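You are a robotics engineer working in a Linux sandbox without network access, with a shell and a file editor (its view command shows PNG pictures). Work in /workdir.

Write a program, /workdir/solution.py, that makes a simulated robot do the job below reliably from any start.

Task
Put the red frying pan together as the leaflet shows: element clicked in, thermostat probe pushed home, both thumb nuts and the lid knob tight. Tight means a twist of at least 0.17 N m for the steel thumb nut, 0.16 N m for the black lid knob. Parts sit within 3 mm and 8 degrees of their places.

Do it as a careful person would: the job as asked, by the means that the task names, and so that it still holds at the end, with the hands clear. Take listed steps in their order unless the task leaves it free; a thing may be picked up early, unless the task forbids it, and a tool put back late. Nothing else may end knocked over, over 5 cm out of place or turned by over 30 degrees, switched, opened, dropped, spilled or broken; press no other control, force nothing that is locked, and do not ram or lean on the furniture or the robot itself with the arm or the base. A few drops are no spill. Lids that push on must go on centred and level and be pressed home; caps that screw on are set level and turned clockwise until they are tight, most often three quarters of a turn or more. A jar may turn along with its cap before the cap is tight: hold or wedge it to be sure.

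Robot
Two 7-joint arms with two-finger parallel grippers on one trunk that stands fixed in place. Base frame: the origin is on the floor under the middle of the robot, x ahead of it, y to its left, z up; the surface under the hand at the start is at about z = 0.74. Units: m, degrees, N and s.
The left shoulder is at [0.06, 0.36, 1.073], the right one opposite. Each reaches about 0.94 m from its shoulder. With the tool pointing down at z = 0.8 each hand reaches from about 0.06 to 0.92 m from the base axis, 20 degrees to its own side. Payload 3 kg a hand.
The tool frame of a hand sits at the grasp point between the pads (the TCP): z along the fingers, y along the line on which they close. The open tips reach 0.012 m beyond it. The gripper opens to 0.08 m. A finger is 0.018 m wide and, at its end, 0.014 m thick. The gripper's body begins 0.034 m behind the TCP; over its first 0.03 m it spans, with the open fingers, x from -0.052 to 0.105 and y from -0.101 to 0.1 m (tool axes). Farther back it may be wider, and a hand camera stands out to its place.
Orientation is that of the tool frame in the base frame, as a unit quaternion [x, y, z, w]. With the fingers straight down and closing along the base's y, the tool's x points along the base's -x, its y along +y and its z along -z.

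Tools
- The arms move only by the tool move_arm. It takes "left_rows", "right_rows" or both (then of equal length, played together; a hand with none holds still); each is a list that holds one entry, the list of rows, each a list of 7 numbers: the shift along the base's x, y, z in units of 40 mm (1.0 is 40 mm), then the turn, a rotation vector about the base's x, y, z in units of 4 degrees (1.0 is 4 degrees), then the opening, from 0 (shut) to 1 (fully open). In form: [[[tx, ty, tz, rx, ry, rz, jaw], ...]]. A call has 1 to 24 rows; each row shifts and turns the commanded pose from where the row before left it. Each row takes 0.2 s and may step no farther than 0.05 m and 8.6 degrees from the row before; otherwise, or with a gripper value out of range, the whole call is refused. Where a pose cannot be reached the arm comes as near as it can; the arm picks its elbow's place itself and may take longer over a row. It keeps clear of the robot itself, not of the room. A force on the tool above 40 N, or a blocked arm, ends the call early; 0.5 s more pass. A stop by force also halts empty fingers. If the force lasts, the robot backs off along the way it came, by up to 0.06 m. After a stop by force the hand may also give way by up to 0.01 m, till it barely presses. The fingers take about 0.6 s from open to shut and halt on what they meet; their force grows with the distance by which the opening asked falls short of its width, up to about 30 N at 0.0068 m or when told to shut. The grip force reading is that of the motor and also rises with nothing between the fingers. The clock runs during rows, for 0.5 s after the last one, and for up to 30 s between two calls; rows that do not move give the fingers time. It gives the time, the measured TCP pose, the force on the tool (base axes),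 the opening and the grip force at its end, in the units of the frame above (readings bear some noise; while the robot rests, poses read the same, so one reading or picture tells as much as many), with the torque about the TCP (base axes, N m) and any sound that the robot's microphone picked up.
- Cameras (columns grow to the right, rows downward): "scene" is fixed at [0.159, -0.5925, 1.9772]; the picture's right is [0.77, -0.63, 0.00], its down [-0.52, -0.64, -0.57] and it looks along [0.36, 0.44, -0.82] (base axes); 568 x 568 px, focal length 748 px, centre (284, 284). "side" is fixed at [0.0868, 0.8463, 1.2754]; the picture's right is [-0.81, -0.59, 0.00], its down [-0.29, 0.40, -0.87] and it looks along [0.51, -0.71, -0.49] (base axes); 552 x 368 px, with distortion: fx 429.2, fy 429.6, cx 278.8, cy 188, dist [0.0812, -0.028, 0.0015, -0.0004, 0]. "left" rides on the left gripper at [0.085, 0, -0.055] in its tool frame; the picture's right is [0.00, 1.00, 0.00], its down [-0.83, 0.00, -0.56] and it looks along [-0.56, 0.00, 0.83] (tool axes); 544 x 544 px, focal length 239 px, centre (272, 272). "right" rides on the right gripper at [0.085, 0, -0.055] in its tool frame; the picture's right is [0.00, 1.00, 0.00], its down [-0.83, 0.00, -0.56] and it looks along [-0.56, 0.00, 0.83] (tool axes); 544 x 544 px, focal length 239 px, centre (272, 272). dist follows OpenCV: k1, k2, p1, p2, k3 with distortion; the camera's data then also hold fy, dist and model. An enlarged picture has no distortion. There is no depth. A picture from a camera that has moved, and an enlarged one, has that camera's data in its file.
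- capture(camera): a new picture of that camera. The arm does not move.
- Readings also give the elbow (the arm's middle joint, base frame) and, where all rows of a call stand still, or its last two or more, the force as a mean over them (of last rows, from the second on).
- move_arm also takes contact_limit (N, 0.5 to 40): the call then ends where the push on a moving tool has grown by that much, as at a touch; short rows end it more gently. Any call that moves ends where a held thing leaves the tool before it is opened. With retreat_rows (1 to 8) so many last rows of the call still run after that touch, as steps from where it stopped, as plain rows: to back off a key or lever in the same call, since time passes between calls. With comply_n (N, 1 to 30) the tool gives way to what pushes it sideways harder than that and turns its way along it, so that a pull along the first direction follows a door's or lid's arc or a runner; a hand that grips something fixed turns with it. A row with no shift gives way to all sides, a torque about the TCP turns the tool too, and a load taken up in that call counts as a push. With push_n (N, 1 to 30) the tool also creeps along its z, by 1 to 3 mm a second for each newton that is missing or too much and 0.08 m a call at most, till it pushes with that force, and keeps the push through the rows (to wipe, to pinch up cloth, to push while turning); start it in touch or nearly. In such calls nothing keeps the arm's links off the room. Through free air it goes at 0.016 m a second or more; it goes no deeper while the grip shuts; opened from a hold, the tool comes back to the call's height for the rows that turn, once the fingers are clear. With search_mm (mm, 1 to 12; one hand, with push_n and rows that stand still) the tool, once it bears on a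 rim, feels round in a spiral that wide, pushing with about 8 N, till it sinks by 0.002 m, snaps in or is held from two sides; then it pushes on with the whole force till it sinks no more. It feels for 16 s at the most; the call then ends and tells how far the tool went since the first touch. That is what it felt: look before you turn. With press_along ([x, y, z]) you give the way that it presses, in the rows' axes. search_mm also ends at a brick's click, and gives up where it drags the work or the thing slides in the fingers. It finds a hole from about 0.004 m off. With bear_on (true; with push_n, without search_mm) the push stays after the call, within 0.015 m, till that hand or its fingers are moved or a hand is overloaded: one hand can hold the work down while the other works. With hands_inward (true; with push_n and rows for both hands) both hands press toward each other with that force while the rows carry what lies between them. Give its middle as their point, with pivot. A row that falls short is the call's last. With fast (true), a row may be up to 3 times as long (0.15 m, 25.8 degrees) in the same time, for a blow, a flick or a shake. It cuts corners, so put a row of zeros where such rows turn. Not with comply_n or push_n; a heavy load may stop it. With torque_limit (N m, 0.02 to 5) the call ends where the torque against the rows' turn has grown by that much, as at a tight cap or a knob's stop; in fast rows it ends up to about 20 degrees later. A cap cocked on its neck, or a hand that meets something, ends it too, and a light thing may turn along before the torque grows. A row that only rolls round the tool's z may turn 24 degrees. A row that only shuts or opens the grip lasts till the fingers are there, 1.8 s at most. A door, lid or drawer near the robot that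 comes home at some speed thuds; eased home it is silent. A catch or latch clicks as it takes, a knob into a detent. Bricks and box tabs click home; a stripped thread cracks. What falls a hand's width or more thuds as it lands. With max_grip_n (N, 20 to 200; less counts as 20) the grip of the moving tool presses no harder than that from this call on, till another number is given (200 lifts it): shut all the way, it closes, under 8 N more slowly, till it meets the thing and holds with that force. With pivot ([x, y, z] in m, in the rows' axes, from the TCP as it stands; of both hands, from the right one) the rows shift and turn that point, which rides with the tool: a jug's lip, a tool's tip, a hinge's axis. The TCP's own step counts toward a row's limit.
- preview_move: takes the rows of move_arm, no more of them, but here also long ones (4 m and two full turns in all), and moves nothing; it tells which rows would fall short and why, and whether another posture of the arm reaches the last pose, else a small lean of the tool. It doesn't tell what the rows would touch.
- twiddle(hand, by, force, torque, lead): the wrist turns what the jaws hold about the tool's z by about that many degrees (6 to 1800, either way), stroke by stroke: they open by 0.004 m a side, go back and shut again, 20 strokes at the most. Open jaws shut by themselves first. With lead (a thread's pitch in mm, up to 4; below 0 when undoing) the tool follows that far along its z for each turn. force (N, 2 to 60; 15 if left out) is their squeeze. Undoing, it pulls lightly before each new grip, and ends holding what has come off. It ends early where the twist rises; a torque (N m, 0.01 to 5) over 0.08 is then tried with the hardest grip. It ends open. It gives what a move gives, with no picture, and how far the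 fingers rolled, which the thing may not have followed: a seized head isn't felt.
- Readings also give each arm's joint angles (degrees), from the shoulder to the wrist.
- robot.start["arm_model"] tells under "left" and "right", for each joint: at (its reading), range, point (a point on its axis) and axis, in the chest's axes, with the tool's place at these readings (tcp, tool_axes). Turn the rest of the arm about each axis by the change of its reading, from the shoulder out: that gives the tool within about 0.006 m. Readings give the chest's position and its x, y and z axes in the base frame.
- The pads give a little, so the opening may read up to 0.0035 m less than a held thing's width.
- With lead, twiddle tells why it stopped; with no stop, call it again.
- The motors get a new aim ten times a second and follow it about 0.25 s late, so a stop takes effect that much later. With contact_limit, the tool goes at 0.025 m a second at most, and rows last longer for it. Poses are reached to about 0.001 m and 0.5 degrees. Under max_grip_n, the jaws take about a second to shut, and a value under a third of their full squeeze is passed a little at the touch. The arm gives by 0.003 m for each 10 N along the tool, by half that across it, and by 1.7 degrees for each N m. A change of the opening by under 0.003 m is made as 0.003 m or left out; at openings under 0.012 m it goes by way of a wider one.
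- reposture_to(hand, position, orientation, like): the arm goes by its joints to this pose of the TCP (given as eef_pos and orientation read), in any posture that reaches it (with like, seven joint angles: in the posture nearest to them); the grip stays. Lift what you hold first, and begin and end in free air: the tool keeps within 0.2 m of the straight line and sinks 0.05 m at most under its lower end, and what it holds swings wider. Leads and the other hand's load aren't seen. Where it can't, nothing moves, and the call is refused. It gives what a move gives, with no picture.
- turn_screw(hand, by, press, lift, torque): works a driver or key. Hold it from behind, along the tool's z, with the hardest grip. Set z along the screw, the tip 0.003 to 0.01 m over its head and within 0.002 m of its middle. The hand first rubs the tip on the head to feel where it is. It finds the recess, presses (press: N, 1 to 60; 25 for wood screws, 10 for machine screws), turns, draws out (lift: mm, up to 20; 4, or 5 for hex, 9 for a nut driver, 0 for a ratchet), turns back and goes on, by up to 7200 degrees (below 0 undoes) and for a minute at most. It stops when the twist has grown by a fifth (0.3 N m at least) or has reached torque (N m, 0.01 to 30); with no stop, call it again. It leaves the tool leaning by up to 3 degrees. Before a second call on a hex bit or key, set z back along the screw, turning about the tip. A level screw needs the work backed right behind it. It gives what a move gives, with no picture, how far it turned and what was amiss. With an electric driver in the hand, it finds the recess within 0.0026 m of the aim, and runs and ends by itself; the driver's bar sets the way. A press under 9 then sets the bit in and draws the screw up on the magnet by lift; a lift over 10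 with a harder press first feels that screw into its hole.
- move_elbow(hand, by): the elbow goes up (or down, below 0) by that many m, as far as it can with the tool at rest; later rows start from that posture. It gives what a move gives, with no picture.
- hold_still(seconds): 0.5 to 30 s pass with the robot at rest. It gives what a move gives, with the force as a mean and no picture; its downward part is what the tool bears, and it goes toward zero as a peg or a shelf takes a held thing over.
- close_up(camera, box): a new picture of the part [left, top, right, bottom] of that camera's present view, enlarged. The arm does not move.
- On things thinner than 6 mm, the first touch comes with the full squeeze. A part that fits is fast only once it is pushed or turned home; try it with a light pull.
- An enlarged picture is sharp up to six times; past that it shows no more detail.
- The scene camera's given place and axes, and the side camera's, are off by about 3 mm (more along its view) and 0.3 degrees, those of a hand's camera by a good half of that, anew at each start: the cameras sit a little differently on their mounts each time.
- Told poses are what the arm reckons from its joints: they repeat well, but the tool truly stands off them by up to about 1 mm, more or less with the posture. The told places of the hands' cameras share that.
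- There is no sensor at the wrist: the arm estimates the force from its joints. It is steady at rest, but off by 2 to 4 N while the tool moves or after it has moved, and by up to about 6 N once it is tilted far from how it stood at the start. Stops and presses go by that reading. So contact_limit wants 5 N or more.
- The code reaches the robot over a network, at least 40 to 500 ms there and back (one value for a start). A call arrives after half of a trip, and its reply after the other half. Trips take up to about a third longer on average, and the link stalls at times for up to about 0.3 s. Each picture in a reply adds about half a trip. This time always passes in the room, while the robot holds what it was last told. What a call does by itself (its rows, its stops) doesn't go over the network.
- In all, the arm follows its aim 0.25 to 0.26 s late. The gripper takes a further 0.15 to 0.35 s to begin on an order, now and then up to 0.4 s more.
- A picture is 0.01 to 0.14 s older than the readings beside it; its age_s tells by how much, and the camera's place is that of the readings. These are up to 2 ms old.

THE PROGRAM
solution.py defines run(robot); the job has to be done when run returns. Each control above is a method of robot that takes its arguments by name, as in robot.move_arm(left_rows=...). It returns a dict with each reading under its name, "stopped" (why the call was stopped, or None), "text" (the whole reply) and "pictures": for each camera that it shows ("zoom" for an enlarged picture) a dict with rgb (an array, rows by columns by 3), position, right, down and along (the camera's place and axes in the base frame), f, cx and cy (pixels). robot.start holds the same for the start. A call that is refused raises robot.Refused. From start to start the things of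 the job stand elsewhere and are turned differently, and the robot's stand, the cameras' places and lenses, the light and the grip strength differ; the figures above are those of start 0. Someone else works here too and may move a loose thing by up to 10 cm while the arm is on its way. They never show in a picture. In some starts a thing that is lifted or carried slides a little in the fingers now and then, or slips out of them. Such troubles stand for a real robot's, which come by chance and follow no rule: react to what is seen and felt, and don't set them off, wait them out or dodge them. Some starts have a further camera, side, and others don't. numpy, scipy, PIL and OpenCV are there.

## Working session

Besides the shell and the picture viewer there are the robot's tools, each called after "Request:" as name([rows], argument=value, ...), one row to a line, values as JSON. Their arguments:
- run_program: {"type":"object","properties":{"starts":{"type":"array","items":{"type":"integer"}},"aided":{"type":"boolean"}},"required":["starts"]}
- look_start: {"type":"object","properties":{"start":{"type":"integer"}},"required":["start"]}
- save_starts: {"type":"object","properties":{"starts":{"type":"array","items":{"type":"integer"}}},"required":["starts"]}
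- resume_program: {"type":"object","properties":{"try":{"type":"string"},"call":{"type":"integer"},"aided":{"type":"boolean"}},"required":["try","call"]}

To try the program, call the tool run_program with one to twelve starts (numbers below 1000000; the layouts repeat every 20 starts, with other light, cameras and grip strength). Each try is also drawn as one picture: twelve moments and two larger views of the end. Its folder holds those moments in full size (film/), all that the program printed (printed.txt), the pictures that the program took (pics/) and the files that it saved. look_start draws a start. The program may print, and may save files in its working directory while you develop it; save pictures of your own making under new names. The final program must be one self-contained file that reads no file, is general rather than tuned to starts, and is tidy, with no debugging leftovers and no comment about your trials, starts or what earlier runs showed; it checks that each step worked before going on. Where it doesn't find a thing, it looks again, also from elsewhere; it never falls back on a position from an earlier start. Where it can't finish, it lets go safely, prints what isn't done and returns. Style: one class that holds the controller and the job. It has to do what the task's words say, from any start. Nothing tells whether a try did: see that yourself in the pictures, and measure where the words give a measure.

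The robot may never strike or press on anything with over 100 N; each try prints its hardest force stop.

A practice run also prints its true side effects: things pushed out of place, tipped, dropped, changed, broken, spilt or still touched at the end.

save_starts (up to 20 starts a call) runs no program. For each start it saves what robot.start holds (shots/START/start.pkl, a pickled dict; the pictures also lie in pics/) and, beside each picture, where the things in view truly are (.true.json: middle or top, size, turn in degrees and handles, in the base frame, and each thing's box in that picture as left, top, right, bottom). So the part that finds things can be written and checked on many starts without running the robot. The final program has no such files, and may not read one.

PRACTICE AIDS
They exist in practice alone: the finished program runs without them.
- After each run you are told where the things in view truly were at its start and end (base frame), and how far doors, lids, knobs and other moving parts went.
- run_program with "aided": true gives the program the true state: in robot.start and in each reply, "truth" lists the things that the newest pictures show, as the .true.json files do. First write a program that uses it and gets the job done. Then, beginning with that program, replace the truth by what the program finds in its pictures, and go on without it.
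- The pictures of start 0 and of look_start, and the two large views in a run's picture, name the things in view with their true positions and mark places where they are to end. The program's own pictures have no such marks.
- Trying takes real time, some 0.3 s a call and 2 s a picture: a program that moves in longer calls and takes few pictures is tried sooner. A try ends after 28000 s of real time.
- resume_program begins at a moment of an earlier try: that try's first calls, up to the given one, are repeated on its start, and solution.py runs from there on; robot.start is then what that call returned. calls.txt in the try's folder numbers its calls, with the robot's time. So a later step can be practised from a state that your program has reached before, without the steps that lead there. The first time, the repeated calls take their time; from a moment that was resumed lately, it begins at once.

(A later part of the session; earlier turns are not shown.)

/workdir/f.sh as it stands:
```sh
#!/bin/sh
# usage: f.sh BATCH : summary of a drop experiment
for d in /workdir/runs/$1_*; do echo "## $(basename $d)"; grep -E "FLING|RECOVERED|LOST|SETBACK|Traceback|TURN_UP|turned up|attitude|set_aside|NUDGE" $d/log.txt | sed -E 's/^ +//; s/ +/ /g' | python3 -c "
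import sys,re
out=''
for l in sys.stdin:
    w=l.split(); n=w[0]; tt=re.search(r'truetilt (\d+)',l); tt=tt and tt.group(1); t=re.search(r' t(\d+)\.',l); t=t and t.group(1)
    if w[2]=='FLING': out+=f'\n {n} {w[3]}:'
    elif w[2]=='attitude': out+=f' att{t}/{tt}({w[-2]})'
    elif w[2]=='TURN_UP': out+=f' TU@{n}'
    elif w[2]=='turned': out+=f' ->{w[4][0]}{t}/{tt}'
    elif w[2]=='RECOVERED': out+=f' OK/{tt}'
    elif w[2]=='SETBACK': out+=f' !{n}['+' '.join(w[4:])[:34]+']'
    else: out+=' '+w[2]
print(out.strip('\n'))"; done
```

Request:
run_program(starts=[112,113,114,115,116,117,118,119,120,121], aided=true)

```text
start 112: the program ran to its end; ended at 1366 s after 468 calls; force stops 0; side effects: none; picture: runs/052_start112/film.png
truly, at the start (base frame, m): frying pan stand middle [0.492, -0.01, 0.783], turned -84.0 degrees; reflector dish middle [0.383, 0.412, 0.752], turned -91.0 degrees; red pan middle [0.556, 0.352, 0.772], turned -91.0 degrees; side handle middle [0.421, -0.224, 0.755], turned -90.0 degrees; side handle middle [0.333, -0.219, 0.755], turned 85.0 degrees; round glass lid middle [0.54, -0.348, 0.77], turned -90.0 degrees; grey thermostat probe middle [0.353, -0.325, 0.761], turned -68.0 degrees; heating element middle [0.388, 0.278, 0.755], turned -91.0 degrees; steel thumb nut middle [0.585, -0.212, 0.751], turned -90.0 degrees; steel thumb nut middle [0.528, -0.219, 0.751], turned 86.0 degrees; black lid knob middle [0.326, -0.398, 0.759], turned -11.0 degrees; cream enamel tray middle [0.465, -0.31, 0.746], turned -90.0 degrees
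truly, at the end (base frame, m): frying pan stand middle [0.492, -0.01, 0.783], turned -84.0 degrees; reflector dish middle [0.383, 0.412, 0.752], turned -91.0 degrees; red pan middle [0.556, 0.352, 0.772], turned -91.0 degrees; side handle middle [0.419, -0.229, 0.755], turned -93.0 degrees; side handle middle [0.284, 0.077, 0.751], turned 71.0 degrees; round glass lid middle [0.54, -0.348, 0.77], turned -90.0 degrees; grey thermostat probe middle [0.353, -0.325, 0.761], turned -68.0 degrees; heating element middle [0.321, 0.094, 0.761], turned -148.0 degrees; steel thumb nut middle [0.585, -0.212, 0.751], turned -90.0 degrees; steel thumb nut middle [0.528, -0.219, 0.751], turned 86.0 degrees; black lid knob middle [0.41, -0.244, 0.768], turned 25.0 degrees; white enamel tray middle [0.48, 0.354, 0.746], turned -91.0 degrees
Trying again: the right hand fell short
Trying again: the knob is nowhere to be seen
Trying again: the knob is nowhere to be seen
Trying again: the knob is nowhere to be seen
Trying again: the knob is nowhere to be seen
Trying again: no hand can take the element to its place
Trying again: no hand can take the element to its place
Trying again: no hand can take the element to its place
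Trying again: no hand can take the element to its place

start 113: the program ran to its end; ended at 1503 s after 350 calls; force stops 0; side effects: none; picture: runs/052_start113/film.png
truly, at the start (base frame, m): frying pan stand middle [0.506, 0.147, 0.783], turned 83.0 degrees; reflector dish middle [0.377, 0.505, 0.752], turned -97.0 degrees; red pan middle [0.543, 0.429, 0.772], turned -97.0 degrees; side handle middle [0.421, -0.124, 0.755], turned -90.0 degrees; side handle middle [0.343, -0.124, 0.755], turned -90.0 degrees; round glass lid middle [0.54, -0.248, 0.77], turned -90.0 degrees; grey thermostat probe middle [0.391, -0.272, 0.761], turned -161.0 degrees; heating element middle [0.37, 0.371, 0.755], turned -97.0 degrees; steel thumb nut middle [0.583, -0.054, 0.747], turned -124.0 degrees; steel thumb nut middle [0.518, -0.026, 0.747], turned 72.0 degrees; black lid knob middle [0.322, -0.357, 0.755], turned -31.0 degrees; cream enamel tray middle [0.465, -0.21, 0.746], turned -90.0 degrees; frying pan leaflet middle [0.796, 0.141, 0.873], turned -93.0 degrees; white enamel tray middle [0.468, 0.438, 0.746], turned -97.0 degrees
truly, at the end (base frame, m): frying pan stand middle [0.506, 0.147, 0.783], turned 83.0 degrees; reflector dish middle [0.377, 0.505, 0.752], turned -97.0 degrees; red pan middle [0.543, 0.429, 0.772], turned -97.0 degrees; side handle middle [0.421, -0.124, 0.755], turned -90.0 degrees; side handle middle [0.343, 0.013, 0.753], turned -44.0 degrees; round glass lid middle [0.54, -0.248, 0.77], turned -90.0 degrees; grey thermostat probe middle [0.391, -0.272, 0.761], turned -161.0 degrees; heating element middle [0.374, 0.29, 0.754], turned -99.0 degrees; steel thumb nut middle [0.583, -0.054, 0.747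], turned -124.0 degrees; steel thumb nut middle [0.518, -0.026, 0.747], turned 72.0 degrees; black lid knob middle [0.322, -0.357, 0.755], turned -31.0 degrees; cream enamel tray middle [0.465, -0.21, 0.746], turned -90.0 degrees
Trying again: the handle is nowhere to be seen
Trying again: the handle is nowhere to be seen
Trying again: the handle is nowhere to be seen
Trying again: the handle is nowhere to be seen

start 114: the program ran to its end; ended at 1224 s after 455 calls; force stops 0; side effects: frypan knob does not stay where it was left; picture: runs/052_start114/film.png
truly, at the start (base frame, m): frying pan stand middle [0.474, 0.224, 0.783], turned -87.0 degrees; reflector dish middle [0.359, 0.568, 0.752], turned -91.0 degrees; red pan middle [0.532, 0.508, 0.772], turned -91.0 degrees; side handle middle [0.421, -0.024, 0.755], turned -90.0 degrees; side handle middle [0.343, -0.024, 0.755], turned -90.0 degrees; round glass lid middle [0.54, -0.148, 0.77], turned -90.0 degrees; grey thermostat probe middle [0.376, -0.125, 0.761], turned -90.0 degrees; heating element middle [0.365, 0.434, 0.755], turned -91.0 degrees; steel thumb nut middle [0.676, -0.089, 0.747], turned 86.0 degrees; steel thumb nut middle [0.421, 0.062, 0.747], turned 14.0 degrees; black lid knob middle [0.368, -0.194, 0.759], turned -128.0 degrees; white enamel tray middle [0.456, 0.51, 0.746], turned -91.0 degrees; cream enamel tray middle [0.465, -0.11, 0.746], turned -90.0 degrees; frying pan leaflet middle [0.803, 0.196, 0.873], turned -94.0 degrees
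truly, at the end (base frame, m): frying pan stand middle [0.474, 0.224, 0.783], turned -87.0 degrees; reflector dish middle [0.359, 0.568, 0.752], turned -91.0 degrees; red pan middle [0.532, 0.508, 0.772], turned -91.0 degrees; side handle middle [0.421, -0.024, 0.755], turned -90.0 degrees; side handle middle [0.343, -0.025, 0.755], turned -90.0 degrees; round glass lid middle [0.54, -0.148, 0.77], turned -90.0 degrees; grey thermostat probe middle [0.331, 0.085, 0.757], turned -151.0 degrees; heating element middle [0.426, 0.353, 0.754], turned -85.0 degrees; steel thumb nut middle [0.676, -0.089, 0.747], turned 86.0 degrees; steel thumb nut middle [0.457, 0.138, 0.747], turned -53.0 degrees; black lid knob middle [0.457, 0.134, 0.718], turned 31.0 degrees; frying pan leaflet middle [0.803, 0.196, 0.873], turned -94.0 degrees; cream enamel tray middle [0.465, -0.11, 0.746], turned -90.0 degrees; white enamel tray middle [0.456, 0.51, 0.746], turned -91.0 degrees
Trying again: no hand can take the element to its place
Trying again: no hand can take the element to its place
Trying again: no hand can take the element to its place
Trying again: no hand can take the element to its place
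Trying again: the pictures don't show the nut where it was expected
Trying again: no hand can take the first nut to its place
Trying again: no hand can take the first nut to its place
Trying again: no hand can take the first nut to its place
Trying again: no hand can take the first nut to its place
Trying again: the knob is nowhere to be seen
Trying again: the knob is nowhere to be seen
Trying again: the knob is nowhere to be seen
Trying again: the knob is nowhere to be seen

start 115: the program ran to its end; ended at 574 s after 242 calls; force stops 0; side effects: none; picture: runs/052_start115/film.png
truly, at the start (base frame, m): frying pan stand middle [0.435, 0.235, 0.783], turned -126.0 degrees; reflector dish middle [0.356, 0.604, 0.752], turned -92.0 degrees; red pan middle [0.529, 0.542, 0.772], turned -92.0 degrees; side handle middle [0.421, -0.024, 0.755], turned -90.0 degrees; side handle middle [0.343, -0.024, 0.755], turned -90.0 degrees; round glass lid middle [0.54, -0.148, 0.77], turned -90.0 degrees; grey thermostat probe middle [0.403, -0.119, 0.761], turned -163.0 degrees; heating element middle [0.36, 0.47, 0.755], turned -92.0 degrees; steel thumb nut middle [0.611, -0.004, 0.751], turned -159.0 degrees; steel thumb nut middle [0.505, 0.001, 0.751], turned -44.0 degrees; black lid knob middle [0.31, -0.206, 0.759], turned -65.0 degrees; cream enamel tray middle [0.465, -0.11, 0.746], turned -90.0 degrees; white enamel tray middle [0.453, 0.545, 0.746], turned -92.0 degrees; frying pan leaflet middle [0.802, 0.231, 0.873], turned -90.0 degrees
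truly, at the end (base frame, m): frying pan stand middle [0.435, 0.235, 0.783], turned -126.0 degrees; reflector dish middle [0.356, 0.604, 0.752], turned -92.0 degrees; red pan middle [0.529, 0.542, 0.772], turned -92.0 degrees; side handle middle [0.421, -0.024, 0.755], turned -90.0 degrees; side handle middle [0.335, 0.09, 0.751], turned -16.0 degrees; round glass lid middle [0.542, -0.15, 0.77], turned -89.0 degrees; grey thermostat probe middle [0.403, -0.119, 0.761], turned -163.0 degrees; heating element middle [0.36, 0.47, 0.755], turned -92.0 degrees; steel thumb nut middle [0.611, -0.004, 0.751], turned -159.0 degrees; steel thumb nut middle [0.498, -0.013, 0.751], turned -60.0 degrees; black lid knob middle [0.466, -0.078, 0.764], turned 139.0 degrees; cream enamel tray middle [0.465, -0.11, 0.746], turned -90.0 degrees; white enamel tray middle [0.453, 0.545, 0.746], turned -92.0 degrees
Trying again: the fingers missed the knob
Trying again: the fingers missed the knob
Trying again: the fingers missed the knob
Trying again: the fingers missed the knob

start 116: the program ran to its end; ended at 973 s after 337 calls; force stops 0; side effects: none; picture: runs/052_start116/film.png
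truly, at the start (base frame, m): frying pan stand middle [0.507, 0.083, 0.783], turned -92.0 degrees; reflector dish middle [0.403, 0.493, 0.752], turned -88.0 degrees; red pan middle [0.579, 0.442, 0.772], turned -88.0 degrees; side handle middle [0.471, -0.124, 0.755], turned -90.0 degrees; side handle middle [0.393, -0.124, 0.755], turned -90.0 degrees; round glass lid middle [0.59, -0.248, 0.77], turned -90.0 degrees; grey thermostat probe middle [0.454, -0.268, 0.761], turned -178.0 degrees; heating element middle [0.415, 0.36, 0.755], turned -88.0 degrees; steel thumb nut middle [0.711, -0.142, 0.747], turned -31.0 degrees; steel thumb nut middle [0.513, 0.253, 0.747], turned -177.0 degrees; black lid knob middle [0.359, -0.357, 0.755], turned -156.0 degrees; cream enamel tray middle [0.515, -0.21, 0.746], turned -90.0 degrees; frying pan leaflet middle [0.839, 0.192, 0.873], turned -88.0 degrees; white enamel tray middle [0.503, 0.44, 0.746], turned -88.0 degrees
truly, at the end (base frame, m): frying pan stand middle [0.507, 0.083, 0.783], turned -92.0 degrees; reflector dish middle [0.403, 0.493, 0.752], turned -88.0 degrees; red pan middle [0.579, 0.442, 0.772], turned -88.0 degrees; side handle middle [0.47, -0.127, 0.755], turned -91.0 degrees; side handle middle [0.393, -0.125, 0.755], turned -90.0 degrees; round glass lid middle [0.59, -0.248, 0.77], turned -90.0 degrees; grey thermostat probe middle [0.42, 0.013, 0.757], turned -176.0 degrees; heating element middle [0.415, 0.36, 0.755], turned -88.0 degrees; steel thumb nut middle [0.711, -0.142, 0.747], turned -31.0 degrees; steel thumb nut middle [0.513, 0.253, 0.747], turned -177.0 degrees; black lid knob middle [0.54, -0.043, 0.717], turned -154.0 degrees; cream enamel tray middle [0.515, -0.21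, 0.746], turned -90.0 degrees
Trying again: no hand can take the probe to its place
Trying again: no hand can take the probe to its place
Trying again: no hand can take the probe to its place
Trying again: no hand can take the probe to its place
Trying again: the knob is nowhere to be seen
Trying again: the pictures don't show the knob where it was expected
Trying again: the knob is nowhere to be seen
Trying again: the knob is nowhere to be seen

start 117: the program ran to its end; ended at 730 s after 264 calls; force stops 0; side effects: none; picture: runs/052_start117/film.png
truly, at the start (base frame, m): frying pan stand middle [0.451, 0.088, 0.783], turned -84.0 degrees; reflector dish middle [0.366, 0.472, 0.752], turned -88.0 degrees; red pan middle [0.542, 0.421, 0.772], turned -88.0 degrees; side handle middle [0.436, -0.13, 0.755], turned -90.0 degrees; side handle middle [0.358, -0.13, 0.755], turned -90.0 degrees; round glass lid middle [0.555, -0.253, 0.77], turned -90.0 degrees; grey thermostat probe middle [0.39, -0.23, 0.761], turned -90.0 degrees; heating element middle [0.378, 0.339, 0.755], turned -88.0 degrees; steel thumb nut middle [0.6, -0.117, 0.751], turned -90.0 degrees; steel thumb nut middle [0.463, -0.052, 0.747], turned 37.0 degrees; black lid knob middle [0.355, -0.292, 0.759], turned 124.0 degrees; frying pan leaflet middle [0.784, 0.168, 0.873], turned -90.0 degrees; cream enamel tray middle [0.48, -0.215, 0.746], turned -90.0 degrees; white enamel tray middle [0.466, 0.419, 0.746], turned -88.0 degrees
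truly, at the end (base frame, m): frying pan stand middle [0.451, 0.088, 0.783], turned -84.0 degrees; reflector dish middle [0.366, 0.472, 0.752], turned -88.0 degrees; red pan middle [0.543, 0.423, 0.772], turned -88.0 degrees; side handle middle [0.389, -0.024, 0.751], turned -138.0 degrees; side handle middle [0.464, -0.124, 0.755], turned -11.0 degrees; round glass lid middle [0.555, -0.253, 0.77], turned -90.0 degrees; grey thermostat probe middle [0.39, -0.23, 0.761], turned -90.0 degrees; heating element middle [0.38, 0.21, 0.752], turned -58.0 degrees; steel thumb nut middle [0.6, -0.117, 0.751], turned -90.0 degrees; steel thumb nut middle [0.463, -0.052, 0.747], turned 37.0 degrees; black lid knob middle [0.405, -0.171, 0.761], turned -178.0 degrees; white enamel tray middle [0.466, 0.419, 0.746], turned -88.0 degrees; frying pan leaflet middle [0.784, 0.168, 0.873], turned -90.0 degrees; cream enamel tray middle [0.48, -0.215, 0.746], turned -90.0 degrees
Trying again: the fingers missed the knob
Trying again: the fingers missed the knob
Trying again: the fingers missed the knob
Trying again: the fingers missed the knob

start 118: the program ran to its end; ended at 1775 s after 437 calls; force stops 0; side effects: frypan element is still touched; picture: runs/052_start118/film.png
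truly, at the start (base frame, m): frying pan stand middle [0.746, 0.079, 0.783], turned -89.0 degrees; reflector dish middle [0.617, 0.416, 0.752], turned -90.0 degrees; red pan middle [0.791, 0.36, 0.772], turned -90.0 degrees; side handle middle [0.671, -0.174, 0.755], turned -90.0 degrees; side handle middle [0.593, -0.174, 0.755], turned -90.0 degrees; round glass lid middle [0.79, -0.298, 0.77], turned -90.0 degrees; grey thermostat probe middle [0.596, -0.257, 0.761], turned 83.0 degrees; heating element middle [0.625, 0.283, 0.755], turned -90.0 degrees; steel thumb nut middle [0.818, -0.112, 0.747], turned -38.0 degrees; steel thumb nut middle [0.675, -0.092, 0.747], turned -131.0 degrees; black lid knob middle [0.58, -0.376, 0.759], turned -152.0 degrees; white enamel tray middle [0.715, 0.36, 0.746], turned -90.0 degrees; cream enamel tray middle [0.715, -0.26, 0.746], turned -90.0 degrees
truly, at the end (base frame, m): frying pan stand middle [0.746, 0.079, 0.783], turned -89.0 degrees; reflector dish middle [0.617, 0.416, 0.752], turned -90.0 degrees; red pan middle [0.791, 0.36, 0.772], turned -90.0 degrees; side handle middle [0.671, -0.174, 0.755], turned -90.0 degrees; side handle middle [0.592, -0.178, 0.755], turned -92.0 degrees; round glass lid middle [0.79, -0.298, 0.77], turned -90.0 degrees; grey thermostat probe middle [0.584, -0.034, 0.757], turned -179.0 degrees; heating element middle [0.614, 0.003, 0.852], turned -165.0 degrees; steel thumb nut middle [0.818, -0.112, 0.747], turned -38.0 degrees; steel thumb nut middle [0.675, -0.092, 0.747], turned -131.0 degrees; black lid knob middle [0.58, -0.376, 0.759], turned -152.0 degrees; cream enamel tray middle [0.715, -0.26, 0.746], turned -90.0 degrees; white enamel tray middle [0.715, 0.36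, 0.746], turned -90.0 degrees
Trying again: the left hand met something on its way down
Trying again: the right hand met something on its way down
Trying again: the element is nowhere to be seen
Trying again: the element is nowhere to be seen
Trying again: the element is nowhere to be seen
Trying again: the element is nowhere to be seen

start 119: the program ran to its end; ended at 565 s after 228 calls; force stops 0; side effects: none; picture: runs/052_start119/film.png
truly, at the start (base frame, m): frying pan stand middle [0.581, 0.024, 0.783], turned -157.0 degrees; reflector dish middle [0.469, 0.398, 0.752], turned -88.0 degrees; red pan middle [0.645, 0.35, 0.772], turned -88.0 degrees; side handle middle [0.521, -0.224, 0.755], turned -90.0 degrees; side handle middle [0.443, -0.224, 0.755], turned -90.0 degrees; round glass lid middle [0.64, -0.348, 0.77], turned -90.0 degrees; grey thermostat probe middle [0.476, -0.325, 0.761], turned -90.0 degrees; heating element middle [0.483, 0.266, 0.755], turned -88.0 degrees; steel thumb nut middle [0.744, -0.163, 0.747], turned -171.0 degrees; steel thumb nut middle [0.631, -0.197, 0.751], turned 178.0 degrees; black lid knob middle [0.438, -0.416, 0.759], turned -47.0 degrees; cream enamel tray middle [0.565, -0.31, 0.746], turned -90.0 degrees; white enamel tray middle [0.569, 0.346, 0.746], turned -88.0 degrees; frying pan leaflet middle [0.893, 0.069, 0.873], turned -93.0 degrees
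truly, at the end (base frame, m): frying pan stand middle [0.581, 0.024, 0.783], turned -157.0 degrees; reflector dish middle [0.469, 0.398, 0.752], turned -88.0 degrees; red pan middle [0.645, 0.35, 0.772], turned -88.0 degrees; side handle middle [0.52, -0.225, 0.755], turned -88.0 degrees; side handle middle [0.448, -0.097, 0.751], turned -54.0 degrees; round glass lid middle [0.64, -0.348, 0.77], turned -90.0 degrees; grey thermostat probe middle [0.476, -0.325, 0.761], turned -90.0 degrees; heating element middle [0.559, 0.142, 0.777], turned -33.0 degrees; steel thumb nut middle [0.699, -0.216, 0.751], turned 148.0 degrees; steel thumb nut middle [0.631, -0.197, 0.751], turned 178.0 degrees; black lid knob middle [0.432, 0.005, 0.755], turned 158.0 degrees; white enamel tray middle [0.569, 0.346, 0.746], turned -88.0 degrees; frying pan leaflet middle [0.893, 0.069, 0.873], turned -93.0 degrees
Trying again: the fingers missed the knob
Trying again: no hand can take the element to its place
Trying again: no hand can take the element to its place
Trying again: no hand can take the element to its place
Trying again: no hand can take the element to its place

start 120: the program ran to its end; ended at 750 s after 293 calls; force stops 0; side effects: none; picture: runs/052_start120/film.png
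truly, at the start (base frame, m): frying pan stand middle [0.706, 0.113, 0.783], turned 162.0 degrees; reflector dish middle [0.575, 0.508, 0.752], turned -91.0 degrees; red pan middle [0.748, 0.449, 0.772], turned -91.0 degrees; side handle middle [0.621, -0.124, 0.755], turned -90.0 degrees; side handle middle [0.543, -0.124, 0.755], turned -90.0 degrees; round glass lid middle [0.74, -0.248, 0.77], turned -90.0 degrees; grey thermostat probe middle [0.566, -0.219, 0.761], turned 32.0 degrees; heating element middle [0.58, 0.375, 0.755], turned -91.0 degrees; steel thumb nut middle [0.785, -0.112, 0.751], turned -90.0 degrees; steel thumb nut middle [0.705, -0.112, 0.751], turned -90.0 degrees; black lid knob middle [0.521, -0.357, 0.755], turned -134.0 degrees; cream enamel tray middle [0.665, -0.21, 0.746], turned -90.0 degrees; white enamel tray middle [0.672, 0.45, 0.746], turned -91.0 degrees; frying pan leaflet middle [0.983, 0.189, 0.873], turned -91.0 degrees
truly, at the end (base frame, m): frying pan stand middle [0.706, 0.113, 0.783], turned 162.0 degrees; reflector dish middle [0.575, 0.508, 0.752], turned -91.0 degrees; red pan middle [0.748, 0.449, 0.772], turned -91.0 degrees; side handle middle [0.625, -0.12, 0.755], turned -87.0 degrees; side handle middle [0.542, 0.078, 0.751], turned -20.0 degrees; round glass lid middle [0.74, -0.248, 0.77], turned -90.0 degrees; grey thermostat probe middle [0.566, -0.219, 0.761], turned 32.0 degrees; heating element middle [0.579, 0.239, 0.752], turned -92.0 degrees; steel thumb nut middle [0.706, -0.022, 0.747], turned -61.0 degrees; steel thumb nut middle [0.705, -0.112, 0.751], turned -90.0 degrees; black lid knob middle [0.524, 0.028, 0.755], turned 47.0 degrees; cream enamel tray middle [0.665, -0.21, 0.746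], turned -90.0 degrees; white enamel tray middle [0.672, 0.45, 0.746], turned -91.0 degrees
Trying again: the right hand fell short
Trying again: no hand can take the first nut to its place
Trying again: no hand can take the first nut to its place
Trying again: no hand can take the first nut to its place
Trying again: the fingers missed the knob
Trying again: the fingers missed the knob
Trying again: the fingers missed the knob
Trying again: the pictures don't show the handle where it was expected

start 121: the program ran to its end; ended at 690 s after 249 calls; force stops 0; side effects: none; picture: runs/052_start121/film.png
truly, at the start (base frame, m): frying pan stand middle [0.494, 0.142, 0.783], turned -105.0 degrees; reflector dish middle [0.403, 0.502, 0.752], turned -92.0 degrees; red pan middle [0.574, 0.439, 0.772], turned -92.0 degrees; side handle middle [0.466, -0.129, 0.755], turned -90.0 degrees; side handle middle [0.379, -0.133, 0.755], turned 111.0 degrees; round glass lid middle [0.585, -0.253, 0.77], turned -90.0 degrees; grey thermostat probe middle [0.424, -0.241, 0.761], turned 36.0 degrees; heating element middle [0.405, 0.369, 0.755], turned -92.0 degrees; steel thumb nut middle [0.795, -0.129, 0.747], turned -44.0 degrees; steel thumb nut middle [0.557, -0.044, 0.747], turned -25.0 degrees; black lid knob middle [0.37, -0.328, 0.759], turned -88.0 degrees; frying pan leaflet middle [0.845, 0.18, 0.873], turned -74.0 degrees; white enamel tray middle [0.498, 0.442, 0.746], turned -92.0 degrees; cream enamel tray middle [0.51, -0.215, 0.746], turned -90.0 degrees
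truly, at the end (base frame, m): frying pan stand middle [0.494, 0.142, 0.783], turned -105.0 degrees; reflector dish middle [0.403, 0.502, 0.752], turned -92.0 degrees; red pan middle [0.574, 0.439, 0.772], turned -92.0 degrees; side handle middle [0.467, -0.127, 0.755], turned -91.0 degrees; side handle middle [0.389, -0.027, 0.751], turned 162.0 degrees; round glass lid middle [0.585, -0.253, 0.77], turned -90.0 degrees; grey thermostat probe middle [0.548, -0.011, 0.757], turned 97.0 degrees; heating element middle [0.376, 0.071, 0.752], turned 40.0 degrees; steel thumb nut middle [0.795, -0.129, 0.747], turned -44.0 degrees; steel thumb nut middle [0.56, -0.046, 0.747], turned -31.0 degrees; black lid knob middle [0.431, -0.192, 0.759], turned 117.0 degrees; cream enamel tray middle [0.51, -0.215, 0.746], turned -90.0 degrees; frying pan leaflet middle [0.845, 0.18, 0.873], turned -74.0 degrees
Trying again: the fingers missed the knob
Trying again: the fingers missed the knob
Trying again: the fingers missed the knob
Trying again: the fingers missed the knob
Trying again: no hand can take the probe to its place
Trying again: no hand can take the probe to its place
Trying again: no hand can take the probe to its place
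Trying again: no hand can take the probe to its place
```

```bash
cd /workdir; ./f.sh 052 | sed -E 's/(![0-9]+\[[^]]*\])( (att[^ ]* |TU@[0-9]+ |->F[^ ]* |set_aside )*![0-9]+\[[^]]*\]){2,}/\1 ...rep/g' | cut -c1-260
```

```text
## 052_start112
 31 handle: att155/154(0.67) TU@42 ->T0/0 !69[right hand fell short] OK/0
 103 knob: att60/44(0.34) att98/44(0.39) att119/44(0.34) att94/44(0.2) att99/44(0.41) att65/44(0.19) att94/44(0.25) att98/44(0.36) att67/44(0.29) att88/44(0.21) att144/44(0.28) att67/44(0.22) att84/44(0.23) att96/44(0.21) att50/44(0.31) att91/44(0.2) att96/44(
 418 element: att86/163(0.15) att87/163(0.11) att76/163(0.16) att66/163(0.15) att163/163(0.77) TU@460 ->F163/163 set_aside !460[hand can take the element to its p] ...rep LOST
## 052_start113
 32 element: OK/4
 69 handle: att41/180(0.37) att62/0(0.35) att52/0(0.19) att85/0(0.34) att60/180(0.36) att113/180(0.24) att43/180(0.36) att88/0(0.24) att81/0(0.39) att97/0(0.45) att57/180(0.35) att76/180(0.24) att66/180(0.3) att82/0(0.17) att101/0(0.35) att83/0(0.39) att70/180
## 052_start114
 30 element: set_aside !39[hand can take the element to its p] ...rep LOST
 63 probe: att89/90(0.82) TU@76 ->T0/0 OK/0 !121[pictures don't show the nut where ]
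 141 nut: att0/0(0.89) set_aside !151[hand can take the first nut to its] ...rep LOST
 173 knob: att95/102(0.21) att57/102(0.19) att95/102(0.19) att98/104(0.2) att82/103(0.2) att68/104(0.2) att118/104(0.39) att141/104(0.19) att64/104(0.19) att151/104(0.21) att84/102(0.38) att66/104(0.2) att95/104(0.2) att94/104(0.26) att96/104(0.25) att83/104(0
## 052_start115
 31 knob: att98/98(0.82) TU@40 !48[fingers missed the knob] ...rep LOST
 133 handle: OK/0
 171 nut: OK/0
 210 handle: OK/0
## 052_start116
 33 probe: att177/0(0.9) TU@42 ->F177/0 set_aside !42[hand can take the probe to its pla] ...rep LOST
 64 knob: att61/102(0.26) att89/102(0.15) att113/102(0.45) att62/101(0.57) att68/101(0.22) att66/101(0.2) att148/101(0.47) att159/102(0.48) att86/102(0.18) att62/101(0.21) att83/101(0.17) att108/102(0.41) att115/102(0.25) att85/101(0.2) att165/101(0.65) TU@166
## 052_start117
 33 knob: att63/63(0.84) TU@44 !56[fingers missed the knob] ...rep LOST
 157 handle: att13/13(0.74) OK/13
 198 handle: att14/15(0.78) OK/19
 238 element: att6/7(0.96) OK/7
## 052_start118
 30 probe: att90/90(0.92) TU@39 !49[left hand met something on its way] TU@51 !62[right hand met something on its wa] TU@64 att0/0(0.79) ->T0/0 OK/0
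 116 element: att146/146(0.89) TU@125 att71/166(0.18) att65/166(0.15) att86/167(0.12) att79/168(0.17) att93/168(0.11) att124/168(0.25) !197[element is nowhere to be seen] att66/168(0.19) att65/169(0.14) att82/169(0.15) att101/169(0.16) att83/169(0.13) att63/16
## 052_start119
 30 knob: att103/103(0.78) TU@39 !49[fingers missed the knob] att103/103(0.76) TU@59 ->T0/0 OK/0
 106 nut: att0/0(0.77) OK/0
 144 handle: set_aside OK/0
 207 element: att55/56(0.78) TU@220 ->F55/56 set_aside !220[hand can take the element to its p] ...rep LOST
## 052_start120
 28 nut: set_aside !41[hand can take the first nut to its] ...rep LOST
 63 element: OK/0
 99 knob: att152/150(0.8) TU@108 !120[fingers missed the knob] att171/172(0.94) TU@130 !141[fingers missed the knob] att171/172(0.84) TU@151 att98/98(0.93) ->T98/98 TU@171 att62/63(0.82) ->T62/63 TU@192 !200[fingers missed the knob] att63/63(0.83) TU@209 ->T0/
 269 handle: att12/12(0.82) OK/12
## 052_start121
 30 element: att26/27(0.92) OK/27
 73 knob: att167/172(0.95) TU@84 !98[fingers missed the knob] ...rep LOST
 193 handle: OK/0
 232 probe: att178/180(0.76) TU@241 ->F178/180 set_aside !241[hand can take the probe to its pla] ...rep LOST
```

```bash
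cd /workdir; ls; wc -l src/*; cat b.sh r.sh f.sh s.sh l.sh; cp -r src /tmp/src_052
```

```text
b.sh
dev
f.sh
l.sh
pics
r.sh
runs
s.sh
shots
solution.py
src
src_old
start0
   585 src/a_head.py
   171 src/b_arm.py
   308 src/c_vision.py
   365 src/d_plan.py
   532 src/e_job.py
     4 src/f_run.py
  1965 total
#!/bin/sh
cd /workdir; python3 dev/build.py src/a_head.py src/b_arm.py src/c_vision.py src/d_plan.py src/e_job.py "$@" src/f_run.py; python3 -c "import ast;ast.parse(open('/workdir/solution.py').read())"
#!/bin/sh
# usage: r.sh RUN N [extra] : build with the controller state of that moment
cd /workdir; python3 - "$1" "$2" <<'P'
import sys,pickle,base64,zlib
S=pickle.load(open(f'runs/{sys.argv[1]}/states.pkl','rb')); n=max(k for k in S if k<=int(sys.argv[2])); print('state at',n,'of',sorted(S))
open('dev/blob.py','w').write('BLOB=%r\n'%base64.b64encode(zlib.compress(S[n])))
P
shift; shift; ./b.sh dev/blob.py dev/log.py "$@"
#!/bin/sh
# usage: f.sh BATCH : summary of a drop experiment
for d in /workdir/runs/$1_*; do echo "## $(basename $d)"; grep -E "FLING|RECOVERED|LOST|SETBACK|Traceback|TURN_UP|turned up|attitude|set_aside|NUDGE" $d/log.txt | sed -E 's/^ +//; s/ +/ /g' | python3 -c "
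import sys,re
out=''
for l in sys.stdin:
    w=l.split(); n=w[0]; tt=re.search(r'truetilt (\d+)',l); tt=tt and tt.group(1); t=re.search(r' t(\d+)\.',l); t=t and t.group(1)
    if w[2]=='FLING': out+=f'\n {n} {w[3]}:'
    elif w[2]=='attitude': out+=f' att{t}/{tt}({w[-2]})'
    elif w[2]=='TURN_UP': out+=f' TU@{n}'
    elif w[2]=='turned': out+=f' ->{w[4][0]}{t}/{tt}'
    elif w[2]=='RECOVERED': out+=f' OK/{tt}'
    elif w[2]=='SETBACK': out+=f' !{n}['+' '.join(w[4:])[:34]+']'
    else: out+=' '+w[2]
print(out.strip('\n'))"; done
#!/bin/sh
# usage: s.sh BATCH : setbacks and endings
for d in /workdir/runs/$1_*; do echo "## $(basename $d) $(grep -c '== fit_part' $d/log.txt) $(tail -1 $d/log.txt | sed -E 's/ +/ /g') $(grep 'Not done' $d/printed.txt)"; grep -E "SETBACK|Traceback|TURN_UP|turned up|drag|attitude|set_aside| aside" $d/log.txt | sed -E 's/^ +//; s/ +/ /g; s/\[ /[/g; s/SETBACK //' | cut -c1-${W:-130} | head -${N:-14}; done
#!/bin/sh
# usage: l.sh run_glob from to : compact log
awk -v a=${2:-0} -v b=${3:-99999} '$1>=a && $1<=b' /workdir/runs/$1/log.txt | sed -E 's/^ +//; s/ +/ /g; s/\[ /[/g; s/ \]/]/g; s/truetilt /tt/; s/, /,/g; s/move_arm //; s/press_along/pa/; s/\x27//g' | cut -c1-${W:-230}
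```

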